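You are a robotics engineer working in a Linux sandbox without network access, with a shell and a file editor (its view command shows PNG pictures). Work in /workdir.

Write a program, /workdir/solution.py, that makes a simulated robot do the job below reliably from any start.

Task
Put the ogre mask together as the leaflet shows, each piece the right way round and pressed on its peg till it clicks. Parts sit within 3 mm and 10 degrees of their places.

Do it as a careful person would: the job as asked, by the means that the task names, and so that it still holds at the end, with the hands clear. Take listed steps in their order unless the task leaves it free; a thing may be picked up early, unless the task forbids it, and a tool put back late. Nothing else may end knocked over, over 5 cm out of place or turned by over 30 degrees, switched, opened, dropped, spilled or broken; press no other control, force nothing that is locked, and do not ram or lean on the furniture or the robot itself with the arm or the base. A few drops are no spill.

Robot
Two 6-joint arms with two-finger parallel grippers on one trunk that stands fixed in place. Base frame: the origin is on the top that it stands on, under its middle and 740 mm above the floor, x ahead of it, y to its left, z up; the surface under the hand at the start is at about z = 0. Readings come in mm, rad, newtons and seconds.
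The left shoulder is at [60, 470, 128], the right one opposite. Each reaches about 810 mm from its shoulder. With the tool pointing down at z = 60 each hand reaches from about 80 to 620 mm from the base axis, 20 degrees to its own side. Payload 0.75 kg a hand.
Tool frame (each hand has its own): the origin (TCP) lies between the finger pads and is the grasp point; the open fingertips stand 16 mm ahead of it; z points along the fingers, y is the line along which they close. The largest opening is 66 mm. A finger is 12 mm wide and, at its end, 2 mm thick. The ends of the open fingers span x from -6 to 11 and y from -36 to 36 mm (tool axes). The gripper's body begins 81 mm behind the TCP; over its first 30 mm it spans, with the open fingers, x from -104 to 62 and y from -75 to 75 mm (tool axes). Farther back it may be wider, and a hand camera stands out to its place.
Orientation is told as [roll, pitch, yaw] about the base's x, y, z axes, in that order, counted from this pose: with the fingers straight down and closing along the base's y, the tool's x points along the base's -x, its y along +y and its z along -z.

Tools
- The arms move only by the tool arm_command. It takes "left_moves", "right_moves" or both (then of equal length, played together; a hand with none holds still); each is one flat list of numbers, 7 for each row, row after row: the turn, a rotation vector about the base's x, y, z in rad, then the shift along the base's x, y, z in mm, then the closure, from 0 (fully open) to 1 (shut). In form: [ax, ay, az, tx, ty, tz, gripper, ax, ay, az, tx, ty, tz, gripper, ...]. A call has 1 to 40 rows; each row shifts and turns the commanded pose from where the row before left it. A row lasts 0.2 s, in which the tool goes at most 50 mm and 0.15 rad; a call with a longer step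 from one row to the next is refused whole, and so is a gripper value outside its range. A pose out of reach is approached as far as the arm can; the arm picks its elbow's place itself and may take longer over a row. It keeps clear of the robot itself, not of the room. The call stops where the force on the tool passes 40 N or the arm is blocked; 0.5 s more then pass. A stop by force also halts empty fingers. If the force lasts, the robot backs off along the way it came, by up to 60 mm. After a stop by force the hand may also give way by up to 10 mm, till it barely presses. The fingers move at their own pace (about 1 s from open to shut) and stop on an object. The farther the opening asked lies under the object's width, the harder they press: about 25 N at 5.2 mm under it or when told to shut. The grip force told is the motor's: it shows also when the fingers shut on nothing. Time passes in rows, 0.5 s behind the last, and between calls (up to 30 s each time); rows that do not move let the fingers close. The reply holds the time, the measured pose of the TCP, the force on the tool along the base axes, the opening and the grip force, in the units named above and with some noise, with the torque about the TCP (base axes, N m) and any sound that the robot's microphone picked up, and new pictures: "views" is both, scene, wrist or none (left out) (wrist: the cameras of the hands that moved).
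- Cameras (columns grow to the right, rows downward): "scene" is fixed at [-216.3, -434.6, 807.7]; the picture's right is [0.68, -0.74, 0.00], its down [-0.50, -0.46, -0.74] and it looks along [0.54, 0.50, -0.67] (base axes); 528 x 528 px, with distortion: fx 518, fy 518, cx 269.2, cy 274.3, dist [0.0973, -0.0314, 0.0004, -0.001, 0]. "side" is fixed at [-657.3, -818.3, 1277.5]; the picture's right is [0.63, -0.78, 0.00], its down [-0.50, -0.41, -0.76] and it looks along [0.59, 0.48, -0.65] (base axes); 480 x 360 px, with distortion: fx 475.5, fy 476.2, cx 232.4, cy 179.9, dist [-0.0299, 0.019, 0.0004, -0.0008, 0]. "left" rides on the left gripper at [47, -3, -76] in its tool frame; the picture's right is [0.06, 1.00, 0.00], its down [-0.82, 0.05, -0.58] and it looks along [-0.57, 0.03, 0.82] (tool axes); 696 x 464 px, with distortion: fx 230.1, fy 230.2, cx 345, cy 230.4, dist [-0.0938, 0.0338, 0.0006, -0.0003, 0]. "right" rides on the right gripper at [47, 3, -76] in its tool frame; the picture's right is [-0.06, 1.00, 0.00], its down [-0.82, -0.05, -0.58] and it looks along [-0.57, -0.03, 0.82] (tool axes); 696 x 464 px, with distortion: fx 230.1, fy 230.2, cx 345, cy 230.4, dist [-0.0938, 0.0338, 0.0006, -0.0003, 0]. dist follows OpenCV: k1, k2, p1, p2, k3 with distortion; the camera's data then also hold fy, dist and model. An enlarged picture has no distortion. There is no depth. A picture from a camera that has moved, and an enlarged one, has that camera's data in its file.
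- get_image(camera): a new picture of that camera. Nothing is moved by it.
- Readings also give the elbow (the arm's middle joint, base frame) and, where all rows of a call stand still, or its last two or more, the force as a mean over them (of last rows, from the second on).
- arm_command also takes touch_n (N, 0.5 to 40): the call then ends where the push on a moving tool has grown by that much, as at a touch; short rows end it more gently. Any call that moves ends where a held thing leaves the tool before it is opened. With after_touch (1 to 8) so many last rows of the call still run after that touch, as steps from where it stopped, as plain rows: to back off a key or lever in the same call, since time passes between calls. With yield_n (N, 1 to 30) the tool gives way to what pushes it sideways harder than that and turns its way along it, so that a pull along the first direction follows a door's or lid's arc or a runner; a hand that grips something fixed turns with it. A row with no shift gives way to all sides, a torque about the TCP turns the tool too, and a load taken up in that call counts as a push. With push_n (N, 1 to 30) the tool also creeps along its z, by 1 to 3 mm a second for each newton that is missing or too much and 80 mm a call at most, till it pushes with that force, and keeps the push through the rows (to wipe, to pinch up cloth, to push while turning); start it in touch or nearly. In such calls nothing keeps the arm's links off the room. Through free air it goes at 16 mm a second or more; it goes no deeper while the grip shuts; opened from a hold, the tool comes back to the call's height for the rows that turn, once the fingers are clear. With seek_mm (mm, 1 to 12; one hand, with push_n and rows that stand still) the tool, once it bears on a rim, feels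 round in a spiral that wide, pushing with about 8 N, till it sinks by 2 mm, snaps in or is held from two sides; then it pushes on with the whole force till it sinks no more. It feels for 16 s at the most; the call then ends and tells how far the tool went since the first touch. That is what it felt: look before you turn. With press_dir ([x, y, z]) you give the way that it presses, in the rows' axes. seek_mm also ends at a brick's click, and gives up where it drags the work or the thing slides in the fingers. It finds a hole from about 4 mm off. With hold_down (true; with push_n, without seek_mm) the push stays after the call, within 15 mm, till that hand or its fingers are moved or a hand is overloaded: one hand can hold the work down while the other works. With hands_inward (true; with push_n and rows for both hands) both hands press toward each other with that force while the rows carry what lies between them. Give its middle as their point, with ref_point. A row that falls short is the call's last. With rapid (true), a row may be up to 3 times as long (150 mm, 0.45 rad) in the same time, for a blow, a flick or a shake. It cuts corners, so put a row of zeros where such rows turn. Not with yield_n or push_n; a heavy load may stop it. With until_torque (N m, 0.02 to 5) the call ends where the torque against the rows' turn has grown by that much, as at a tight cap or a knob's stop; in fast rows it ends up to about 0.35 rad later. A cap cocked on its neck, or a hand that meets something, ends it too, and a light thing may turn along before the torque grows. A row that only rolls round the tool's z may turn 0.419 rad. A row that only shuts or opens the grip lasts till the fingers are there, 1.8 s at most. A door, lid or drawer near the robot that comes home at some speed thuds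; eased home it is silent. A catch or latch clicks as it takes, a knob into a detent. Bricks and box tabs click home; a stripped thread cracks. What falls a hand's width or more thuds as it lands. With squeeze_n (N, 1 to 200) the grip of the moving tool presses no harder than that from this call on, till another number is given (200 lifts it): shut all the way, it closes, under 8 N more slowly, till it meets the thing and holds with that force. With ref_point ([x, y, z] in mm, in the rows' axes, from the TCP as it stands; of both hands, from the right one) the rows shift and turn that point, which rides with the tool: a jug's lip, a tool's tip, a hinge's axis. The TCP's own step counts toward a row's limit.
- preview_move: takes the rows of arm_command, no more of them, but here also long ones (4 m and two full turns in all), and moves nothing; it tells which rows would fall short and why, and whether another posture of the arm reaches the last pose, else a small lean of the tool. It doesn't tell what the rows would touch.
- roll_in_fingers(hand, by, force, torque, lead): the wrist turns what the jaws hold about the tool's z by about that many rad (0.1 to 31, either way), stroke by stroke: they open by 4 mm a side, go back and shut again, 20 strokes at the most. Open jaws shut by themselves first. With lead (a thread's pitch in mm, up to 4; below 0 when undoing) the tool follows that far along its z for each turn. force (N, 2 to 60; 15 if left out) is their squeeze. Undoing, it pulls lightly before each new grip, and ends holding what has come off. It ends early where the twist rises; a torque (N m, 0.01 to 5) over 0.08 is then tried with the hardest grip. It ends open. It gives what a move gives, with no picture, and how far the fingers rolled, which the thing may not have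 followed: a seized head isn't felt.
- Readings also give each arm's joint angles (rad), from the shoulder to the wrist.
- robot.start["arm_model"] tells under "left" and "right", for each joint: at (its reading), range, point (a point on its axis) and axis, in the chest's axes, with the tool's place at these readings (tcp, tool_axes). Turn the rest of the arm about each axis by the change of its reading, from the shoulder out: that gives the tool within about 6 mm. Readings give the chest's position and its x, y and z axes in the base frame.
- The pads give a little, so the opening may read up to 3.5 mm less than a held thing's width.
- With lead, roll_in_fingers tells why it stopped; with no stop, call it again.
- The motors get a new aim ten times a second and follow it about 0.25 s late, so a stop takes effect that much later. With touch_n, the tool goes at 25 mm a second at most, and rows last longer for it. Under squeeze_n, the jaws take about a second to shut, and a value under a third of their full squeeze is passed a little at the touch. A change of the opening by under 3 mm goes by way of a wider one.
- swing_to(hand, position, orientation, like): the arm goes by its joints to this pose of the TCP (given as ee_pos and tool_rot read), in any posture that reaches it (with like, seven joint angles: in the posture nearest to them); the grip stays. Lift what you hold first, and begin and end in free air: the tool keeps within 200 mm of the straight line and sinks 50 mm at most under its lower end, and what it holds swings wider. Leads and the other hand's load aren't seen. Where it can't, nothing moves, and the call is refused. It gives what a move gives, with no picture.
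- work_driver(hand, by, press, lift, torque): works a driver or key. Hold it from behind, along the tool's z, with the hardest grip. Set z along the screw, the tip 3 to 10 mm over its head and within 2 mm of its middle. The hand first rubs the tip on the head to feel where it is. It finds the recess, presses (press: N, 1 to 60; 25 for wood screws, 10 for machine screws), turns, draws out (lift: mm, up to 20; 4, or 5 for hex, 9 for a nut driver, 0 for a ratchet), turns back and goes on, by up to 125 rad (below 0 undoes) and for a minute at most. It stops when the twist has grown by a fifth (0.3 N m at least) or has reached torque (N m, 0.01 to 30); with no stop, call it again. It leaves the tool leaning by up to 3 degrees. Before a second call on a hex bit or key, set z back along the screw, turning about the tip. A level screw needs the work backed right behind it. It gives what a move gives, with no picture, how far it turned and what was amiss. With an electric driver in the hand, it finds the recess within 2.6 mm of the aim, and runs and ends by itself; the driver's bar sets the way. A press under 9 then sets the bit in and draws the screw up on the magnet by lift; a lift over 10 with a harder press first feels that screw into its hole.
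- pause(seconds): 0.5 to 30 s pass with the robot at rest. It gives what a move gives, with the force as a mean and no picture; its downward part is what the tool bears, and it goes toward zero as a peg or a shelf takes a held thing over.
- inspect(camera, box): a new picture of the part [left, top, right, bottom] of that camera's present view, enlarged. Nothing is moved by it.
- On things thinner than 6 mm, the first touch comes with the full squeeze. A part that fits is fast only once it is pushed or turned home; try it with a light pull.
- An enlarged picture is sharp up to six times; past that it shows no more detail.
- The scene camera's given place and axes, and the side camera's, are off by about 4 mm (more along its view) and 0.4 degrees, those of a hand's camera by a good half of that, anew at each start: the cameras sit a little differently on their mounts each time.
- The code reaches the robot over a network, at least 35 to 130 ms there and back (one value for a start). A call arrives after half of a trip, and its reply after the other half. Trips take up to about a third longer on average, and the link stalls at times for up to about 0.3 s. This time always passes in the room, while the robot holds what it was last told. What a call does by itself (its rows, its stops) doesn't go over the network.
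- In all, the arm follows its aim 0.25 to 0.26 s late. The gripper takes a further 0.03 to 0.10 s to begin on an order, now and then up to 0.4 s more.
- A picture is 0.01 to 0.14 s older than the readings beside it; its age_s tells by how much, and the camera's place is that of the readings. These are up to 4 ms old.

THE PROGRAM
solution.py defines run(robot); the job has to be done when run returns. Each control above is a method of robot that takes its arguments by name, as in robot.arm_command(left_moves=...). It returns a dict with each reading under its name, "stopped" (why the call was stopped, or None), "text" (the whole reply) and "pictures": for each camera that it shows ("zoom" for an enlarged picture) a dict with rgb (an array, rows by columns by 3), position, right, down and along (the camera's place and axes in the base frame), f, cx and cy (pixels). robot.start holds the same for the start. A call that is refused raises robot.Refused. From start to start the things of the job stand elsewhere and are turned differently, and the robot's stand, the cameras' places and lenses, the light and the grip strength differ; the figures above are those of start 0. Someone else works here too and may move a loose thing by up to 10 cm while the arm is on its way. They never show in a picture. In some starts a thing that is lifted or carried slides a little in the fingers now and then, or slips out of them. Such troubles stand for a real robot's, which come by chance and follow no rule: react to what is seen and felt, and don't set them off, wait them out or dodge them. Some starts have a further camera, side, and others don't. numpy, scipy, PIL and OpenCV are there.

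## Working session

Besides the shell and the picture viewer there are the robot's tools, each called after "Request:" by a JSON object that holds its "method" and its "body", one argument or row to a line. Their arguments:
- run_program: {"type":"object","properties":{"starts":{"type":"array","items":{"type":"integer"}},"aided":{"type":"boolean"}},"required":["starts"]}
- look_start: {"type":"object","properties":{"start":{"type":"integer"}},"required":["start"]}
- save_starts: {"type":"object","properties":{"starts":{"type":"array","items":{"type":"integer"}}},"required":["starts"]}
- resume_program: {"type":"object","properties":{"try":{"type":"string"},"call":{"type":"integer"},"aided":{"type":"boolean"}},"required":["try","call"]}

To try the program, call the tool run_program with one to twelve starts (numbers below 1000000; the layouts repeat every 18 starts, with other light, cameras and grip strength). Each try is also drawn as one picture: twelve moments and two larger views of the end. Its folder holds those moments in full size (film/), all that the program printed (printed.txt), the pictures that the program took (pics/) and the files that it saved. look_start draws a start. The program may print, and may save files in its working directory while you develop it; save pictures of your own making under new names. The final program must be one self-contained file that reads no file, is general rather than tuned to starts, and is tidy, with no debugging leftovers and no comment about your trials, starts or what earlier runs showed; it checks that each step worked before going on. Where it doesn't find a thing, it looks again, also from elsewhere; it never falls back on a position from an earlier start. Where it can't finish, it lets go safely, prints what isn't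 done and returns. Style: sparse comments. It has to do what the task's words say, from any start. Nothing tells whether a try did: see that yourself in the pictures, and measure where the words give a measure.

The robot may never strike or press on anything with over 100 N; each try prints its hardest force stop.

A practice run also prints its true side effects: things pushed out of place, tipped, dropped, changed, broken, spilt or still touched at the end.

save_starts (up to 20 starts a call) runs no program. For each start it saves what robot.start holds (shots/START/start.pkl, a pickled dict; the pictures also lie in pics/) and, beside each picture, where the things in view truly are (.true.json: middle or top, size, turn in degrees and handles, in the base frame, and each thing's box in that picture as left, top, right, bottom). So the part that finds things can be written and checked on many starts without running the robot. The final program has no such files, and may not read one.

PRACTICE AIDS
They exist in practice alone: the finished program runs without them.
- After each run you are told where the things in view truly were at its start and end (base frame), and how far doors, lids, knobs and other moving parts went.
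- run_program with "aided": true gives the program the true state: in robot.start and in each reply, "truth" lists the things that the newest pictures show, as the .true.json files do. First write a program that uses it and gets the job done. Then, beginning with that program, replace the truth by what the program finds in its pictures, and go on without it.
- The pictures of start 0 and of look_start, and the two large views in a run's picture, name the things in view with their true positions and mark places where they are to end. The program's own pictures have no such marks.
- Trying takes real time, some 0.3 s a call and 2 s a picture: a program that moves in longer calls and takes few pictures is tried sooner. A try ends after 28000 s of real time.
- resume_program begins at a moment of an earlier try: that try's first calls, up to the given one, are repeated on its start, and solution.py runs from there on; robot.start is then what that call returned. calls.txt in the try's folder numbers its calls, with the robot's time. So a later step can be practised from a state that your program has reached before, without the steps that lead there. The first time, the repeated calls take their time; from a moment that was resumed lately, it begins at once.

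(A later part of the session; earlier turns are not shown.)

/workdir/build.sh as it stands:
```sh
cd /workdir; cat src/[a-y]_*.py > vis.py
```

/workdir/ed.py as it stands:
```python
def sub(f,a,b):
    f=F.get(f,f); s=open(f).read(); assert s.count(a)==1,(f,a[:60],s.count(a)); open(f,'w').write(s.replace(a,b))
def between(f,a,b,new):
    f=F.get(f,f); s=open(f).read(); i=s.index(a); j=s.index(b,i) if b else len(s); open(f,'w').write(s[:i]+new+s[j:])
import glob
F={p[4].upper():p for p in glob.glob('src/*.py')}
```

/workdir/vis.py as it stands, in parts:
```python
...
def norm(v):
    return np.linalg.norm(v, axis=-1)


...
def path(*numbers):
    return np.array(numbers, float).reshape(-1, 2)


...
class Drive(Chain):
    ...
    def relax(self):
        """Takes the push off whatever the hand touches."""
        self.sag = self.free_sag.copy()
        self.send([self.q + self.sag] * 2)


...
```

```bash
cd /workdir; cat > p7.py <<'EOF'
from ed import sub
sub('I', '''        """Shuts the fingers on a piece."""
''', '''        """Shuts the fingers on a piece."""
        if arm.load < 1:  # a hand that is still led upward would ride up the piece
            arm.relax()
''')
EOF
PYTHONPATH=. python p7.py; bash build.sh && cp vis.py solution.py; python -c "import solution; print('ok')"; grep -n -A9 "def take" solution.py
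```

```text
ok
1621:    def take(self, arm, name, place):
1622-        """Shuts the fingers on a piece."""
1623-        if arm.load < 1:  # a hand that is still led upward would ride up the piece
1624-            arm.relax()
1625-        hold = inv(arm.grip()) @ place
1626-        arm.set_width(0)
1627-        check(arm.width > 6, 'the fingers missed the %s' % name)
1628-        arm.held, arm.hold, self.lost = name, hold, place[:2, 3]
1629-        self.misses.pop()
1630-
```

Request:
{"method": "run_program", "body": {
  "starts": [64,65,66,67,68,69]
}}

```text
start 64: the program ran to its end; ended at 900 s after 717 calls; force stops 0; side effects: none; picture: runs/030_start64/film.png
truly, at the start (base frame, mm): ogre mask middle [286.0, -77.0, 19.0], turned -98.0 degrees; carved nose middle [96.0, 55.0, 15.0], turned -114.0 degrees; round eye middle [351.0, 137.0, 10.0], turned -26.0 degrees; round eye middle [223.0, 210.0, 10.0], turned -172.0 degrees; gilt diadem middle [449.0, 177.0, 12.0], turned 18.0 degrees; eyebrow middle [279.0, 106.0, 8.0], turned -116.0 degrees; eyebrow middle [315.0, 205.0, 8.0], turned -121.0 degrees; fanged mouth middle [68.0, 150.0, 8.0], turned -50.0 degrees; moustache middle [206.0, 320.0, 8.0], turned 61.0 degrees; ear ornament middle [361.0, 307.0, 10.0], turned -114.0 degrees; ear ornament middle [454.0, 351.0, 10.0], turned 137.0 degrees; brow jewel middle [411.0, 250.0, 8.0], turned -17.0 degrees; leaflet middle [601.0, -142.0, 133.0], turned -103.0 degrees
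truly, at the end (base frame, mm): ogre mask middle [285.0, -78.0, 19.0], turned -98.0 degrees; carved nose middle [286.0, -78.0, 45.0], turned -98.0 degrees; round eye middle [304.0, -115.0, 40.0], turned -34.0 degrees; round eye middle [314.0, -48.0, 40.0], turned 180.0 degrees; gilt diadem middle [380.0, -91.0, 42.0], turned -98.0 degrees; eyebrow middle [335.0, -121.0, 38.0], turned -98.0 degrees; eyebrow middle [345.0, -50.0, 38.0], turned -99.0 degrees; fanged mouth middle [212.0, -68.0, 38.0], turned -98.0 degrees; moustache middle [246.0, -72.0, 38.0], turned -98.0 degrees; ear ornament middle [279.0, -168.0, 24.0], turned 83.0 degrees; ear ornament middle [304.0, 10.0, 24.0], turned 83.0 degrees; brow jewel middle [374.0, -90.0, 53.0], turned -24.0 degrees; enamel tin middle [553.0, -534.0, 26.0], turned -99.0 degrees; leaflet middle [601.0, -142.0, 133.0], turned -103.0 degrees; enamel tin middle [535.0, -642.0, 26.0], turned -99.0 degrees; enamel tin middle [603.0, -598.0, 26.0], turned -99.0 degrees
truly, parts that move: desk fan speed dial turns from 0 (shut) to 120 (open) degrees: 0 at the start, 0 to 0 on the way, 0 at the end
The mask is put together.

start 65: the program ran to its end; ended at 899 s after 696 calls; force stops 0; side effects: none; picture: runs/030_start65/film.png
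truly, at the start (base frame, mm): ogre mask middle [255.0, -143.0, 19.0], turned -84.0 degrees; carved nose middle [445.0, 54.0, 15.0], turned -135.0 degrees; round eye middle [158.0, 96.0, 10.0], turned -6.0 degrees; round eye middle [308.0, 287.0, 10.0], turned 108.0 degrees; gilt diadem middle [543.0, 165.0, 12.0], turned -144.0 degrees; eyebrow middle [282.0, 224.0, 8.0], turned -41.0 degrees; eyebrow middle [237.0, 170.0, 8.0], turned 175.0 degrees; fanged mouth middle [463.0, 340.0, 8.0], turned 102.0 degrees; moustache middle [47.0, 188.0, 8.0], turned -9.0 degrees; ear ornament middle [370.0, 197.0, 10.0], turned -105.0 degrees; ear ornament middle [254.0, 353.0, 10.0], turned 67.0 degrees; brow jewel middle [235.0, 259.0, 8.0], turned 111.0 degrees; leaflet middle [583.0, -159.0, 133.0], turned -99.0 degrees
truly, at the end (base frame, mm): ogre mask middle [253.0, -145.0, 19.0], turned -84.0 degrees; carved nose middle [254.0, -145.0, 45.0], turned -84.0 degrees; round eye middle [281.0, -176.0, 40.0], turned -31.0 degrees; round eye middle [274.0, -108.0, 40.0], turned 113.0 degrees; gilt diadem middle [348.0, -135.0, 42.0], turned -84.0 degrees; eyebrow middle [304.0, -103.0, 38.0], turned -85.0 degrees; eyebrow middle [312.0, -175.0, 38.0], turned -85.0 degrees; fanged mouth middle [180.0, -152.0, 38.0], turned -84.0 degrees; moustache middle [214.0, -149.0, 38.0], turned -85.0 degrees; ear ornament middle [268.0, -234.0, 24.0], turned -85.0 degrees; ear ornament middle [250.0, -54.0, 24.0], turned -83.0 degrees; brow jewel middle [342.0, -136.0, 53.0], turned 118.0 degrees; leaflet middle [583.0, -159.0, 133.0], turned -99.0 degrees; enamel tin middle [518.0, -569.0, 26.0], turned -99.0 degrees; enamel tin middle [500.0, -678.0, 26.0], turned -99.0 degrees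; enamel tin middle [568.0, -633.0, 26.0], turned -99.0 degrees
truly, parts that move: desk fan vanes turns from 0 (shut) to 180 (open) degrees: 0 at the start, 0 to 0 on the way, 0 at the end
The mask is put together.

start 66: the program ran to its end; ended at 931 s after 745 calls; force stops 0; side effects: none; picture: runs/030_start66/film.png
truly, at the start (base frame, mm): ogre mask middle [274.0, -128.0, 19.0], turned -89.0 degrees; carved nose middle [362.0, 190.0, 15.0], turned 67.0 degrees; round eye middle [290.0, 264.0, 10.0], turned -10.0 degrees; round eye middle [163.0, 257.0, 10.0], turned -80.0 degrees; gilt diadem middle [400.0, 66.0, 12.0], turned -61.0 degrees; eyebrow middle [460.0, 189.0, 8.0], turned -56.0 degrees; eyebrow middle [169.0, 93.0, 8.0], turned -17.0 degrees; fanged mouth middle [48.0, 137.0, 8.0], turned -154.0 degrees; moustache middle [237.0, 154.0, 8.0], turned 84.0 degrees; ear ornament middle [478.0, 251.0, 10.0], turned -136.0 degrees; ear ornament middle [381.0, 329.0, 10.0], turned 53.0 degrees; brow jewel middle [242.0, 331.0, 8.0], turned -77.0 degrees; leaflet middle [583.0, -159.0, 133.0], turned -99.0 degrees
truly, at the end (base frame, mm): ogre mask middle [273.0, -129.0, 19.0], turned -87.0 degrees; carved nose middle [274.0, -129.0, 45.0], turned -88.0 degrees; round eye middle [299.0, -161.0, 40.0], turned -8.0 degrees; round eye middle [296.0, -94.0, 40.0], turned -107.0 degrees; gilt diadem middle [369.0, -124.0, 42.0], turned -88.0 degrees; eyebrow middle [327.0, -90.0, 38.0], turned -85.0 degrees; eyebrow middle [330.0, -162.0, 38.0], turned -88.0 degrees; fanged mouth middle [200.0, -132.0, 38.0], turned -87.0 degrees; moustache middle [233.0, -130.0, 38.0], turned -89.0 degrees; ear ornament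 middle [283.0, -218.0, 24.0], turned 92.0 degrees; ear ornament middle [275.0, -38.0, 24.0], turned -87.0 degrees; brow jewel middle [362.0, -125.0, 53.0], turned -75.0 degrees; leaflet middle [583.0, -159.0, 133.0], turned -99.0 degrees; enamel tin middle [518.0, -569.0, 26.0], turned -99.0 degrees; desk fan speed dial middle [539.0, 679.0, 202.0], turned to 0.0 degrees (shut 0.0, open 120.0); enamel tin middle [500.0, -678.0, 26.0], turned -99.0 degrees
truly, parts that move: desk fan speed dial turns from 0 (shut) to 120 (open) degrees: 0 at the start, 0 to 0 on the way, 0 at the end; desk fan vanes turns from 0 (shut) to 180 (open) degrees: 0 at the start, 0 to 0 on the way, 0 at the end
The mask is put together.

start 67: the program ran to its end; ended at 903 s after 688 calls; force stops 0; side effects: none; picture: runs/030_start67/film.png
truly, at the start (base frame, mm): ogre mask middle [244.0, -142.0, 19.0], turned -104.0 degrees; carved nose middle [328.0, 50.0, 15.0], turned -99.0 degrees; round eye middle [375.0, 247.0, 10.0], turned -76.0 degrees; round eye middle [481.0, 226.0, 10.0], turned -9.0 degrees; gilt diadem middle [412.0, 72.0, 12.0], turned -98.0 degrees; eyebrow middle [100.0, 4.0, 8.0], turned 163.0 degrees; eyebrow middle [226.0, 193.0, 8.0], turned 162.0 degrees; fanged mouth middle [150.0, 265.0, 8.0], turned -128.0 degrees; moustache middle [333.0, 160.0, 8.0], turned -99.0 degrees; ear ornament middle [512.0, 133.0, 10.0], turned -106.0 degrees; ear ornament middle [386.0, 346.0, 10.0], turned 31.0 degrees; brow jewel middle [313.0, 325.0, 8.0], turned -20.0 degrees; leaflet middle [583.0, -159.0, 133.0], turned -99.0 degrees
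truly, at the end (base frame, mm): ogre mask middle [241.0, -145.0, 19.0], turned -104.0 degrees; carved nose middle [242.0, -146.0, 45.0], turned -104.0 degrees; round eye middle [273.0, -118.0, 40.0], turned -92.0 degrees; round eye middle [256.0, -184.0, 40.0], turned -23.0 degrees; gilt diadem middle [333.0, -169.0, 42.0], turned -105.0 degrees; eyebrow middle [285.0, -194.0, 38.0], turned -104.0 degrees; eyebrow middle [303.0, -124.0, 38.0], turned -106.0 degrees; fanged mouth middle [169.0, -127.0, 38.0], turned -104.0 degrees; moustache middle [202.0, -136.0, 38.0], turned -104.0 degrees; ear ornament middle [225.0, -234.0, 24.0], turned -105.0 degrees; ear ornament middle [269.0, -60.0, 24.0], turned -104.0 degrees; brow jewel middle [327.0, -168.0, 53.0], turned -32.0 degrees; leaflet middle [583.0, -159.0, 133.0], turned -99.0 degrees; enamel tin middle [518.0, -569.0, 26.0], turned -99.0 degrees; enamel tin middle [586.0, -525.0, 26.0], turned -99.0 degrees; desk fan speed dial middle [539.0, 679.0, 202.0], turned to 0.0 degrees (shut 0.0, open 120.0)
truly, parts that move: desk fan speed dial turns from 0 (shut) to 120 (open) degrees: 0 at the start, 0 to 0 on the way, 0 at the end
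The mask is put together.

start 68: the program ran to its end; ended at 968 s after 747 calls; force stops 0; side effects: none; picture: runs/030_start68/film.png
truly, at the start (base frame, mm): ogre mask middle [276.0, -107.0, 19.0], turned -110.0 degrees; carved nose middle [427.0, 49.0, 15.0], turned -121.0 degrees; round eye middle [339.0, 143.0, 10.0], turned -31.0 degrees; round eye middle [510.0, 134.0, 10.0], turned -97.0 degrees; gilt diadem middle [421.0, 187.0, 12.0], turned 143.0 degrees; eyebrow middle [72.0, 32.0, 8.0], turned -54.0 degrees; eyebrow middle [179.0, 136.0, 8.0], turned -141.0 degrees; fanged mouth middle [170.0, 310.0, 8.0], turned 143.0 degrees; moustache middle [495.0, 287.0, 8.0], turned -138.0 degrees; ear ornament middle [348.0, 290.0, 10.0], turned 85.0 degrees; ear ornament middle [573.0, 206.0, 10.0], turned -11.0 degrees; brow jewel middle [230.0, 174.0, 8.0], turned 137.0 degrees; leaflet middle [583.0, -159.0, 133.0], turned -99.0 degrees
truly, at the end (base frame, mm): ogre mask middle [275.0, -108.0, 19.0], turned -110.0 degrees; carved nose middle [276.0, -108.0, 45.0], turned -110.0 degrees; round eye middle [309.0, -84.0, 40.0], turned -50.0 degrees; round eye middle [286.0, -148.0, 40.0], turned -120.0 degrees; gilt diadem middle [365.0, -140.0, 42.0], turned -110.0 degrees; eyebrow middle [315.0, -160.0, 38.0], turned -109.0 degrees; eyebrow middle [339.0, -93.0, 38.0], turned -109.0 degrees; fanged mouth middle [206.0, -83.0, 38.0], turned -110.0 degrees; moustache middle [238.0, -94.0, 38.0], turned -113.0 degrees; ear ornament middle [311.0, -25.0, 24.0], turned 71.0 degrees; ear ornament middle [250.0, -195.0, 24.0], turned -109.0 degrees; brow jewel middle [359.0, -138.0, 53.0], turned 119.0 degrees; leaflet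 middle [583.0, -159.0, 133.0], turned -99.0 degrees; enamel tin middle [518.0, -569.0, 26.0], turned -99.0 degrees; enamel tin middle [586.0, -525.0, 26.0], turned -99.0 degrees; desk fan speed dial middle [539.0, 679.0, 202.0], turned to 0.0 degrees (shut 0.0, open 120.0)
truly, parts that move: desk fan speed dial turns from 0 (shut) to 120 (open) degrees: 0 at the start, 0 to 0 on the way, 0 at the end
The mask is put together.

start 69: the program ran to its end; ended at 948 s after 747 calls; force stops 0; side effects: none; picture: runs/030_start69/film.png
truly, at the start (base frame, mm): ogre mask middle [282.0, -88.0, 19.0], turned -119.0 degrees; carved nose middle [405.0, 354.0, 15.0], turned -6.0 degrees; round eye middle [168.0, 116.0, 10.0], turned 91.0 degrees; round eye middle [331.0, 143.0, 10.0], turned -178.0 degrees; gilt diadem middle [429.0, 91.0, 12.0], turned -89.0 degrees; eyebrow middle [517.0, 348.0, 8.0], turned -136.0 degrees; eyebrow middle [165.0, 248.0, 8.0], turned -156.0 degrees; fanged mouth middle [294.0, 387.0, 8.0], turned 67.0 degrees; moustache middle [365.0, 299.0, 8.0], turned 139.0 degrees; ear ornament middle [456.0, 217.0, 10.0], turned -83.0 degrees; ear ornament middle [560.0, 198.0, 10.0], turned -28.0 degrees; brow jewel middle [253.0, 227.0, 8.0], turned -48.0 degrees; leaflet middle [619.0, -124.0, 133.0], turned -99.0 degrees
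truly, at the end (base frame, mm): ogre mask middle [281.0, -90.0, 19.0], turned -119.0 degrees; carved nose middle [282.0, -90.0, 45.0], turned -119.0 degrees; round eye middle [286.0, -131.0, 40.0], turned 70.0 degrees; round eye middle [319.0, -72.0, 40.0], turned -176.0 degrees; gilt diadem middle [365.0, -136.0, 42.0], turned -119.0 degrees; eyebrow middle [347.0, -85.0, 38.0], turned -119.0 degrees; eyebrow middle [312.0, -148.0, 38.0], turned -119.0 degrees; fanged mouth middle [217.0, -54.0, 38.0], turned -119.0 degrees; moustache middle [246.0, -71.0, 38.0], turned -119.0 degrees; ear ornament middle [330.0, -14.0, 24.0], turned -118.0 degrees; ear ornament middle [243.0, -172.0, 24.0], turned -119.0 degrees; brow jewel middle [359.0, -133.0, 53.0], turned -77.0 degrees; enamel tin middle [553.0, -534.0, 26.0], turned -99.0 degrees; enamel tin middle [621.0, -489.0, 26.0], turned -99.0 degrees; leaflet middle [619.0, -124.0, 133.0], turned -99.0 degrees; enamel tin middle [535.0, -642.0, 26.0], turned -99.0 degrees
truly, parts that move: desk fan speed dial turns from 0 (shut) to 120 (open) degrees: 0 at the start, 0 to 0 on the way, 0 at the end
The mask is put together.
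```

```bash
cd /workdir; cat > chk.py <<'EOF'
import numpy as np
# expected middles in the frame of the mask's middle (x across, y to forehead, z above table)
EXP = {'nose':[(0,0.8,45)],'eye':[(34.1,24.5,40),(-34.1,24.5,40)],'diadem':[(0,95.5,42)],'brow':[(36,55.5,38),(-36,55.5,38)],
       'mouth':[(0,-73.6,38)],'moustache':[(0,-39.5,38)],'ear':[(89.8,6.5,24),(-89.8,6.5,24)],'jewel':[(0,89.4,53)]}
ORDER=['nose','eye','eye','diadem','brow','brow','mouth','moustache','ear','ear','jewel']
def chk(n,mask,parts):
    a=np.radians(mask[3]); R=np.array([[np.cos(a),np.sin(a)],[-np.sin(a),np.cos(a)]]); d=[];t=[]
    for name,p in zip(ORDER,parts):
        q=np.r_[R@(np.array(p[:2])-mask[:2]),p[2]]
        d.append(min(np.linalg.norm(q-e) for e in EXP[name]))
        per={'eye':0,'jewel':0,'ear':180}.get(name,360)
        t.append(abs((p[3]-mask[3]+per/2)%per-per/2) if per else 0)
    print(n,'worst mm %.1f'%max(d),ORDER[int(np.argmax(d))],'worst deg',max(t))
if __name__=='__main__':
    chk(64,(285,-78,19,-98),[(286,-78,45,-98),(304,-115,40,0),(314,-48,40,0),(380,-91,42,-98),(335,-121,38,-98),(345,-50,38,-99),(212,-68,38,-98),(246,-72,38,-98),(279,-168,24,83),(304,10,24,83),(374,-90,53,0)])
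    chk(65,(253,-145,19,-84),[(254,-145,45,-84),(281,-176,40,0),(274,-108,40,0),(348,-135,42,-84),(304,-103,38,-85),(312,-175,38,-85),(180,-152,38,-84),(214,-149,38,-85),(268,-234,24,-85),(250,-54,24,-83),(342,-136,53,0)])
    chk(66,(273,-129,19,-87),[(274,-129,45,-88),(299,-161,40,0),(296,-94,40,0),(369,-124,42,-88),(327,-90,38,-85),(330,-162,38,-88),(200,-132,38,-87),(233,-130,38,-89),(283,-218,24,92),(275,-38,24,-87),(362,-125,53,0)])
    chk(67,(241,-145,19,-104),[(242,-146,45,-104),(273,-118,40,0),(256,-184,40,0),(333,-169,42,-105),(285,-194,38,-104),(303,-124,38,-106),(169,-127,38,-104),(202,-136,38,-104),(225,-234,24,-105),(269,-60,24,-104),(327,-168,53,0)])
    chk(68,(275,-108,19,-110),[(276,-108,45,-110),(309,-84,40,0),(286,-148,40,0),(365,-140,42,-110),(315,-160,38,-109),(339,-93,38,-109),(206,-83,38,-110),(238,-94,38,-113),(311,-25,24,71),(250,-195,24,-109),(359,-138,53,0)])
    chk(69,(281,-90,19,-119),[(282,-90,45,-119),(286,-131,40,0),(319,-72,40,0),(365,-136,42,-119),(347,-85,38,-119),(312,-148,38,-119),(217,-54,38,-119),(246,-71,38,-119),(330,-14,24,-118),(243,-172,24,-119),(359,-133,53,0)])
EOF
python chk.py; ls runs/030_start64; head -5 runs/030_start64/calls.txt | cut -c1-300; for s in 64 65 66 67 68 69; do echo $s $(grep -ciE "snap|click" runs/030_start$s/calls.txt) $(grep -ciE "left the tool|thud|pop" runs/030_start$s/calls.txt); done
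```

```text
64 worst mm 0.6 jewel worst deg 1.0
65 worst mm 1.0 ear worst deg 1.0
66 worst mm 1.2 ear worst deg 2.0
67 worst mm 1.6 jewel worst deg 2.0
68 worst mm 1.2 ear worst deg 3.0
69 worst mm 0.7 eye worst deg 1.0
calls.txt
film
film.png
pics
printed.txt
solution.py
1 2.0 s arm_command
2 2.0 s inspect
3 5.1 s arm_command
4 5.1 s inspect
5 7.8 s arm_command
64 0 0
65 0 0
66 0 0
67 0 0
68 0 0
69 0 0
```

View /workdir/runs/030_start68/film.png

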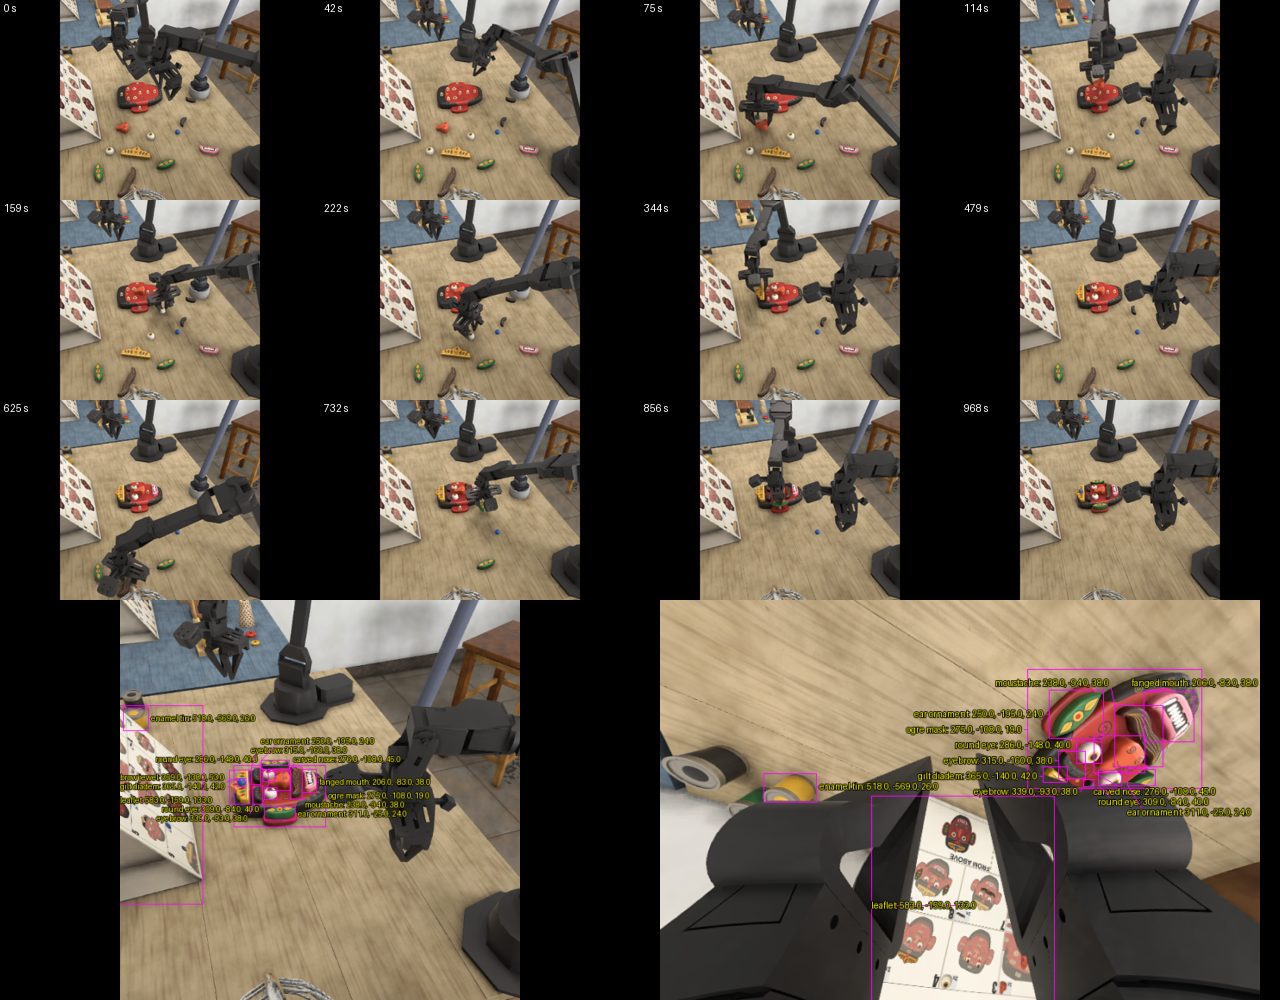

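```bash
cd /workdir; ls runs/030_start68/pics | tail -6; ls runs/030_start68/pics | wc -l; ls v | grep -i leaf; ls runs | head -8; ls runs/00[1-4]*/ | head -60
```

```text
799_zoom.json
799_zoom.png
801_zoom.json
801_zoom.png
803_zoom.json
803_zoom.png
302
002_start10
003_start10
004_start10
005_start10
006_start10
007_start10
007_start3
008_start0
runs/002_start10/:
pics

runs/003_start10/:
a_zoom.png
b_zoom.png
c_zoom.png
calls.txt
d_right.png
e_zoom.png
f0_zoom.png
f1_zoom.png
f2_zoom.png
f3_zoom.png
film.png
printed.txt
solution.py

runs/004_start10/:
calls.txt
d.png
e.png
f0.png
f1.png
f2.png
f3.png
f4.png
f5.png
f6.png
f7.png
f8.png
film.png
g0.png
g1.png
g2.png
g3.png
g4.png
g5.png
printed.txt
solution.py
```

Request:
{"method": "run_program", "body": {
  "starts": [70,71,72,73,74,75]
}}

```text
start 70: the program ran to its end; ended at 1007 s after 792 calls; force stops 0; side effects: none; picture: runs/031_start70/film.png
truly, at the start (base frame, mm): ogre mask middle [268.0, -118.0, 19.0], turned -89.0 degrees; carved nose middle [328.0, 50.0, 15.0], turned -99.0 degrees; round eye middle [122.0, 100.0, 10.0], turned -4.0 degrees; round eye middle [438.0, 227.0, 10.0], turned -18.0 degrees; gilt diadem middle [414.0, 71.0, 12.0], turned -99.0 degrees; eyebrow middle [469.0, 169.0, 8.0], turned 58.0 degrees; eyebrow middle [177.0, 301.0, 8.0], turned -37.0 degrees; fanged mouth middle [320.0, 356.0, 8.0], turned -67.0 degrees; moustache middle [329.0, 201.0, 8.0], turned -111.0 degrees; ear ornament middle [214.0, 182.0, 10.0], turned 63.0 degrees; ear ornament middle [428.0, 326.0, 10.0], turned 10.0 degrees; brow jewel middle [582.0, 198.0, 8.0], turned 56.0 degrees; leaflet middle [583.0, -159.0, 133.0], turned -99.0 degrees
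truly, at the end (base frame, mm): ogre mask middle [265.0, -121.0, 19.0], turned -90.0 degrees; carved nose middle [266.0, -121.0, 45.0], turned -92.0 degrees; round eye middle [289.0, -155.0, 40.0], turned -37.0 degrees; round eye middle [290.0, -87.0, 40.0], turned -18.0 degrees; gilt diadem middle [361.0, -121.0, 42.0], turned -90.0 degrees; eyebrow middle [320.0, -157.0, 38.0], turned -90.0 degrees; eyebrow middle [321.0, -85.0, 38.0], turned -91.0 degrees; fanged mouth middle [192.0, -121.0, 38.0], turned -88.0 degrees; moustache middle [226.0, -121.0, 38.0], turned -90.0 degrees; ear ornament middle [271.0, -211.0, 24.0], turned -91.0 degrees; ear ornament middle [272.0, -31.0, 24.0], turned -89.0 degrees; brow jewel middle [355.0, -121.0, 53.0], turned 28.0 degrees; leaflet middle [583.0, -159.0, 133.0], turned -99.0 degrees; enamel tin middle [518.0, -569.0, 26.0], turned -99.0 degrees; enamel tin middle [586.0, -525.0, 26.0], turned -99.0 degrees; enamel tin middle [500.0, -678.0, 26.0], turned -99.0 degrees
truly, parts that move: desk fan speed dial turns from 0 (shut) to 120 (open) degrees: 0 at the start, 0 to 0 on the way, 0 at the end
The mask is put together.

start 71: the program ran to its end; ended at 882 s after 690 calls; force stops 0; side effects: none; picture: runs/031_start71/film.png
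truly, at the start (base frame, mm): ogre mask middle [305.0, -94.0, 19.0], turned -108.0 degrees; carved nose middle [362.0, 120.0, 15.0], turned -125.0 degrees; round eye middle [160.0, 325.0, 10.0], turned -117.0 degrees; round eye middle [242.0, 282.0, 10.0], turned 110.0 degrees; gilt diadem middle [548.0, 172.0, 12.0], turned -139.0 degrees; eyebrow middle [477.0, 368.0, 8.0], turned -46.0 degrees; eyebrow middle [146.0, 129.0, 8.0], turned -101.0 degrees; fanged mouth middle [140.0, 39.0, 8.0], turned -38.0 degrees; moustache middle [599.0, 346.0, 8.0], turned 121.0 degrees; ear ornament middle [493.0, 264.0, 10.0], turned 135.0 degrees; ear ornament middle [436.0, 175.0, 10.0], turned 120.0 degrees; brow jewel middle [345.0, 194.0, 8.0], turned 128.0 degrees; leaflet middle [619.0, -124.0, 133.0], turned -99.0 degrees
truly, at the end (base frame, mm): ogre mask middle [304.0, -95.0, 19.0], turned -108.0 degrees; carved nose middle [305.0, -95.0, 45.0], turned -108.0 degrees; round eye middle [337.0, -70.0, 40.0], turned -134.0 degrees; round eye middle [317.0, -134.0, 40.0], turned 93.0 degrees; gilt diadem middle [395.0, -124.0, 42.0], turned -108.0 degrees; eyebrow middle [367.0, -77.0, 38.0], turned -104.0 degrees; eyebrow middle [346.0, -146.0, 38.0], turned -107.0 degrees; fanged mouth middle [234.0, -72.0, 38.0], turned -108.0 degrees; moustache middle [266.0, -83.0, 38.0], turned -109.0 degrees; ear ornament middle [337.0, -11.0, 24.0], turned 73.0 degrees; ear ornament middle [283.0, -182.0, 24.0], turned 72.0 degrees; brow jewel middle [389.0, -122.0, 53.0], turned 110.0 degrees; enamel tin middle [553.0, -534.0, 26.0], turned -99.0 degrees; enamel tin middle [621.0, -489.0, 26.0], turned -99.0 degrees; leaflet middle [619.0, -124.0, 133.0], turned -99.0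 degrees; enamel tin middle [535.0, -642.0, 26.0], turned -99.0 degrees
truly, parts that move: desk fan speed dial turns from 0 (shut) to 120 (open) degrees: 0 at the start, 0 to 0 on the way, 0 at the end
The mask is put together.

start 72: the program ran to its end; ended at 920 s after 752 calls; force stops 0; side effects: none; picture: runs/031_start72/film.png
truly, at the start (base frame, mm): ogre mask middle [309.0, -107.0, 19.0], turned -99.0 degrees; carved nose middle [151.0, 45.0, 15.0], turned -160.0 degrees; round eye middle [370.0, 213.0, 10.0], turned 22.0 degrees; round eye middle [517.0, 334.0, 10.0], turned -64.0 degrees; gilt diadem middle [451.0, 108.0, 12.0], turned -90.0 degrees; eyebrow middle [102.0, 284.0, 8.0], turned -143.0 degrees; eyebrow middle [317.0, 281.0, 8.0], turned 120.0 degrees; fanged mouth middle [280.0, 241.0, 8.0], turned 141.0 degrees; moustache middle [665.0, 238.0, 8.0], turned -15.0 degrees; ear ornament middle [362.0, 352.0, 10.0], turned 98.0 degrees; ear ornament middle [507.0, 189.0, 10.0], turned 36.0 degrees; brow jewel middle [313.0, 149.0, 8.0], turned -17.0 degrees; enamel tin middle [553.0, -534.0, 26.0], turned -99.0 degrees; enamel tin middle [535.0, -642.0, 26.0], turned -99.0 degrees; enamel tin middle [621.0, -489.0, 26.0], turned -99.0 degrees; enamel tin middle [603.0, -598.0, 26.0], turned -99.0 degrees
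truly, at the end (base frame, mm): ogre mask middle [306.0, -109.0, 19.0], turned -99.0 degrees; carved nose middle [307.0, -110.0, 45.0], turned -99.0 degrees; round eye middle [325.0, -147.0, 40.0], turned 43.0 degrees; round eye middle [335.0, -79.0, 40.0], turned -71.0 degrees; gilt diadem middle [401.0, -124.0, 42.0], turned -99.0 degrees; eyebrow middle [355.0, -153.0, 38.0], turned -99.0 degrees; eyebrow middle [366.0, -82.0, 38.0], turned -100.0 degrees; fanged mouth middle [234.0, -98.0, 38.0], turned -99.0 degrees; moustache middle [267.0, -103.0, 38.0], turned -99.0 degrees; ear ornament middle [326.0, -21.0, 24.0], turned 81.0 degrees; ear ornament middle [299.0, -199.0, 24.0], turned -99.0 degrees; brow jewel middle [395.0, -123.0, 53.0], turned -24.0 degrees; enamel tin middle [553.0, -534.0, 26.0], turned -99.0 degrees; enamel tin middle [621.0, -489.0, 26.0], turned -99.0 degrees; leaflet middle [619.0, -124.0, 133.0], turned -99.0 degrees; enamel tin middle [535.0, -642.0, 26.0], turned -99.0 degrees
truly, parts that move: desk fan speed dial turns from 0 (shut) to 120 (open) degrees: 0 at the start, 0 to 0 on the way, 0 at the end
The mask is put together.

start 73: the program ran to its end; ended at 941 s after 730 calls; force stops 0; side effects: none; picture: runs/031_start73/film.png
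truly, at the start (base frame, mm): ogre mask middle [280.0, -110.0, 19.0], turned -99.0 degrees; carved nose middle [319.0, 33.0, 15.0], turned -90.0 degrees; round eye middle [95.0, 5.0, 10.0], turned -67.0 degrees; round eye middle [111.0, 86.0, 10.0], turned -141.0 degrees; gilt diadem middle [445.0, 58.0, 12.0], turned 45.0 degrees; eyebrow middle [153.0, 35.0, 8.0], turned -86.0 degrees; eyebrow middle [209.0, 116.0, 8.0], turned -169.0 degrees; fanged mouth middle [275.0, 257.0, 8.0], turned -25.0 degrees; moustache middle [93.0, 269.0, 8.0], turned -149.0 degrees; ear ornament middle [393.0, 174.0, 10.0], turned -107.0 degrees; ear ornament middle [316.0, 167.0, 10.0], turned 41.0 degrees; brow jewel middle [369.0, 312.0, 8.0], turned 42.0 degrees; leaflet middle [583.0, -159.0, 133.0], turned -99.0 degrees
truly, at the end (base frame, mm): ogre mask middle [280.0, -110.0, 19.0], turned -100.0 degrees; carved nose middle [281.0, -110.0, 45.0], turned -99.0 degrees; round eye middle [309.0, -81.0, 40.0], turned -21.0 degrees; round eye middle [298.0, -148.0, 40.0], turned 179.0 degrees; gilt diadem middle [374.0, -126.0, 42.0], turned -99.0 degrees; eyebrow middle [328.0, -155.0, 38.0], turned -100.0 degrees; eyebrow middle [340.0, -84.0, 38.0], turned -100.0 degrees; fanged mouth middle [207.0, -98.0, 38.0], turned -100.0 degrees; moustache middle [241.0, -104.0, 38.0], turned -100.0 degrees; ear ornament middle [301.0, -22.0, 24.0], turned -100.0 degrees; ear ornament middle [271.0, -200.0, 24.0], turned -100.0 degrees; brow jewel middle [368.0, -125.0, 53.0], turned 32.0 degrees; leaflet middle [583.0, -159.0, 133.0], turned -99.0 degrees; enamel tin middle [518.0, -569.0, 26.0], turned -99.0 degrees; desk fan speed dial middle [539.0, 679.0, 202.0], turned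 to 0.0 degrees (shut 0.0, open 120.0); enamel tin middle [500.0, -678.0, 26.0], turned -99.0 degrees
truly, parts that move: desk fan speed dial turns from 0 (shut) to 120 (open) degrees: 0 at the start, 0 to 0 on the way, 0 at the end
The mask is put together.

start 74: the program ran to its end; ended at 907 s after 727 calls; force stops 0; side effects: none; picture: runs/031_start74/film.png
truly, at the start (base frame, mm): ogre mask middle [272.0, -91.0, 19.0], turned -91.0 degrees; carved nose middle [254.0, 169.0, 15.0], turned 137.0 degrees; round eye middle [497.0, 210.0, 10.0], turned 62.0 degrees; round eye middle [109.0, 160.0, 10.0], turned -30.0 degrees; gilt diadem middle [454.0, 112.0, 12.0], turned -93.0 degrees; eyebrow middle [101.0, 30.0, 8.0], turned 4.0 degrees; eyebrow middle [295.0, 267.0, 8.0], turned 100.0 degrees; fanged mouth middle [100.0, 291.0, 8.0], turned 8.0 degrees; moustache middle [384.0, 211.0, 8.0], turned -106.0 degrees; ear ornament middle [587.0, 302.0, 10.0], turned -158.0 degrees; ear ornament middle [221.0, 353.0, 10.0], turned 144.0 degrees; brow jewel middle [428.0, 313.0, 8.0], turned -178.0 degrees; leaflet middle [596.0, -143.0, 133.0], turned -99.0 degrees
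truly, at the end (base frame, mm): ogre mask middle [270.0, -92.0, 19.0], turned -91.0 degrees; carved nose middle [271.0, -92.0, 45.0], turned -91.0 degrees; round eye middle [295.0, -59.0, 40.0], turned 61.0 degrees; round eye middle [294.0, -127.0, 40.0], turned -31.0 degrees; gilt diadem middle [366.0, -94.0, 42.0], turned -91.0 degrees; eyebrow middle [325.0, -129.0, 38.0], turned -91.0 degrees; eyebrow middle [326.0, -57.0, 38.0], turned -91.0 degrees; fanged mouth middle [197.0, -91.0, 38.0], turned -91.0 degrees; moustache middle [231.0, -91.0, 38.0], turned -92.0 degrees; ear ornament middle [275.0, -182.0, 24.0], turned 90.0 degrees; ear ornament middle [278.0, -2.0, 24.0], turned 90.0 degrees; brow jewel middle [359.0, -94.0, 53.0], turned -177.0 degrees; enamel tin middle [553.0, -534.0, 26.0], turned -99.0 degrees; leaflet middle [596.0, -143.0, 133.0], turned -99.0 degrees; enamel tin middle [621.0, -489.0, 26.0], turned -99.0 degrees; enamel tin middle [535.0, -642.0, 26.0], turned -99.0 degrees
The mask is put together.

start 75: the program ran to its end; ended at 986 s after 781 calls; force stops 0; side effects: none; picture: runs/031_start75/film.png
truly, at the start (base frame, mm): ogre mask middle [235.0, -130.0, 19.0], turned -95.0 degrees; carved nose middle [287.0, 99.0, 15.0], turned -78.0 degrees; round eye middle [292.0, 313.0, 10.0], turned -12.0 degrees; round eye middle [137.0, 99.0, 10.0], turned -122.0 degrees; gilt diadem middle [429.0, 80.0, 12.0], turned -85.0 degrees; eyebrow middle [179.0, 293.0, 8.0], turned 166.0 degrees; eyebrow middle [183.0, 152.0, 8.0], turned -82.0 degrees; fanged mouth middle [281.0, 191.0, 8.0], turned 43.0 degrees; moustache middle [408.0, 271.0, 8.0], turned 127.0 degrees; ear ornament middle [472.0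, 351.0, 10.0], turned 50.0 degrees; ear ornament middle [537.0, 177.0, 10.0], turned 2.0 degrees; brow jewel middle [272.0, 267.0, 8.0], turned 43.0 degrees; leaflet middle [583.0, -159.0, 133.0], turned -99.0 degrees
truly, at the end (base frame, mm): ogre mask middle [232.0, -132.0, 19.0], turned -95.0 degrees; carved nose middle [233.0, -132.0, 45.0], turned -93.0 degrees; round eye middle [259.0, -100.0, 40.0], turned -11.0 degrees; round eye middle [253.0, -168.0, 40.0], turned -157.0 degrees; gilt diadem middle [327.0, -140.0, 42.0], turned -95.0 degrees; eyebrow middle [290.0, -101.0, 38.0], turned -96.0 degrees; eyebrow middle [284.0, -173.0, 38.0], turned -95.0 degrees; fanged mouth middle [159.0, -125.0, 38.0], turned -95.0 degrees; moustache middle [193.0, -128.0, 38.0], turned -95.0 degrees; ear ornament middle [246.0, -43.0, 24.0], turned -94.0 degrees; ear ornament middle [230.0, -222.0, 24.0], turned -95.0 degrees; brow jewel middle [321.0, -140.0, 53.0], turned 38.0 degrees; leaflet middle [583.0, -159.0, 133.0], turned -99.0 degrees; enamel tin middle [518.0, -569.0, 26.0], turned -99.0 degrees; enamel tin middle [586.0, -525.0, 26.0], turned -99.0 degrees; enamel tin middle [500.0, -678.0, 26.0], turned -99.0 degrees
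truly, parts that move: desk fan speed dial turns from 0 (shut) to 120 (open) degrees: 0 at the start, 0 to 0 on the way, 0 at the end
The mask is put together.
```

```bash
cd /workdir; cat > chk2.py <<'EOF'
from chk import chk
chk(70,(265,-121,19,-90),[(266,-121,45,-92),(289,-155,40,0),(290,-87,40,0),(361,-121,42,-90),(320,-157,38,-90),(321,-85,38,-91),(192,-121,38,-88),(226,-121,38,-90),(271,-211,24,-91),(272,-31,24,-89),(355,-121,53,0)])
chk(71,(304,-95,19,-108),[(305,-95,45,-108),(337,-70,40,0),(317,-134,40,0),(395,-124,42,-108),(367,-77,38,-104),(346,-146,38,-107),(234,-72,38,-108),(266,-83,38,-109),(337,-11,24,73),(283,-182,24,72),(389,-122,53,0)])
chk(72,(306,-109,19,-99),[(307,-110,45,-99),(325,-147,40,0),(335,-79,40,0),(401,-124,42,-99),(355,-153,38,-99),(366,-82,38,-100),(234,-98,38,-99),(267,-103,38,-99),(326,-21,24,81),(299,-199,24,-99),(395,-123,53,0)])
chk(73,(280,-110,19,-100),[(281,-110,45,-99),(309,-81,40,0),(298,-148,40,0),(374,-126,42,-99),(328,-155,38,-100),(340,-84,38,-100),(207,-98,38,-100),(241,-104,38,-100),(301,-22,24,-100),(271,-200,24,-100),(368,-125,53,0)])
chk(74,(270,-92,19,-91),[(271,-92,45,-91),(295,-59,40,0),(294,-127,40,0),(366,-94,42,-91),(325,-129,38,-91),(326,-57,38,-91),(197,-91,38,-91),(231,-91,38,-92),(275,-182,24,90),(278,-2,24,90),(359,-94,53,0)])
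chk(75,(232,-132,19,-95),[(233,-132,45,-93),(259,-100,40,0),(253,-168,40,0),(327,-140,42,-95),(290,-101,38,-96),(284,-173,38,-95),(159,-125,38,-95),(193,-128,38,-95),(246,-43,24,-94),(230,-222,24,-95),(321,-140,53,0)])
EOF
python chk2.py
cat > w2.py <<'EOF'
import glob, cv2, numpy as np, os
tiles=[]
for d in sorted(glob.glob('runs/03[01]_*')):
    ps=sorted(glob.glob(d+'/pics/*.png'),key=lambda p:int(os.path.basename(p).split('_')[0]))
    print(d,len(ps), sum('zoom' not in p for p in ps))
    im=cv2.resize(cv2.imread(ps[-1]),(480,320),interpolation=cv2.INTER_AREA)
    cv2.putText(im,d[-2:],(5,25),0,0.9,(255,255,0),2); tiles.append(im)
cv2.imwrite('v/ends.png',np.vstack([np.hstack(tiles[i:i+3]) for i in range(0,12,3)]))
EOF
python w2.py; cat runs/031_start70/pics/$(ls runs/031_start70/pics | grep json | tail -1)
```

```text
70 worst mm 0.6 mouth worst deg 2.0
71 worst mm 1.3 brow worst deg 4.0
72 worst mm 0.9 nose worst deg 1.0
73 worst mm 1.2 ear worst deg 1.0
74 worst mm 0.7 eye worst deg 1.0
75 worst mm 0.7 mouth worst deg 2.0
runs/030_start64 147 35
runs/030_start65 142 34
runs/030_start66 153 37
runs/030_start67 144 34
runs/030_start68 151 37
runs/030_start69 151 37
runs/031_start70 149 38
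runs/031_start71 144 34
runs/031_start72 146 36
runs/031_start73 146 35
runs/031_start74 143 34
runs/031_start75 152 39
{"position": [263.7, -162.3, 249.9], "right": [-0.9937, -0.1118, -0.0136], "down": [-0.0984, 0.8022, 0.5889], "along": [-0.055, 0.5865, -0.8081], "f": 371.4, "cx": 348.5, "cy": 397.3, "age_s": 0.117}
```

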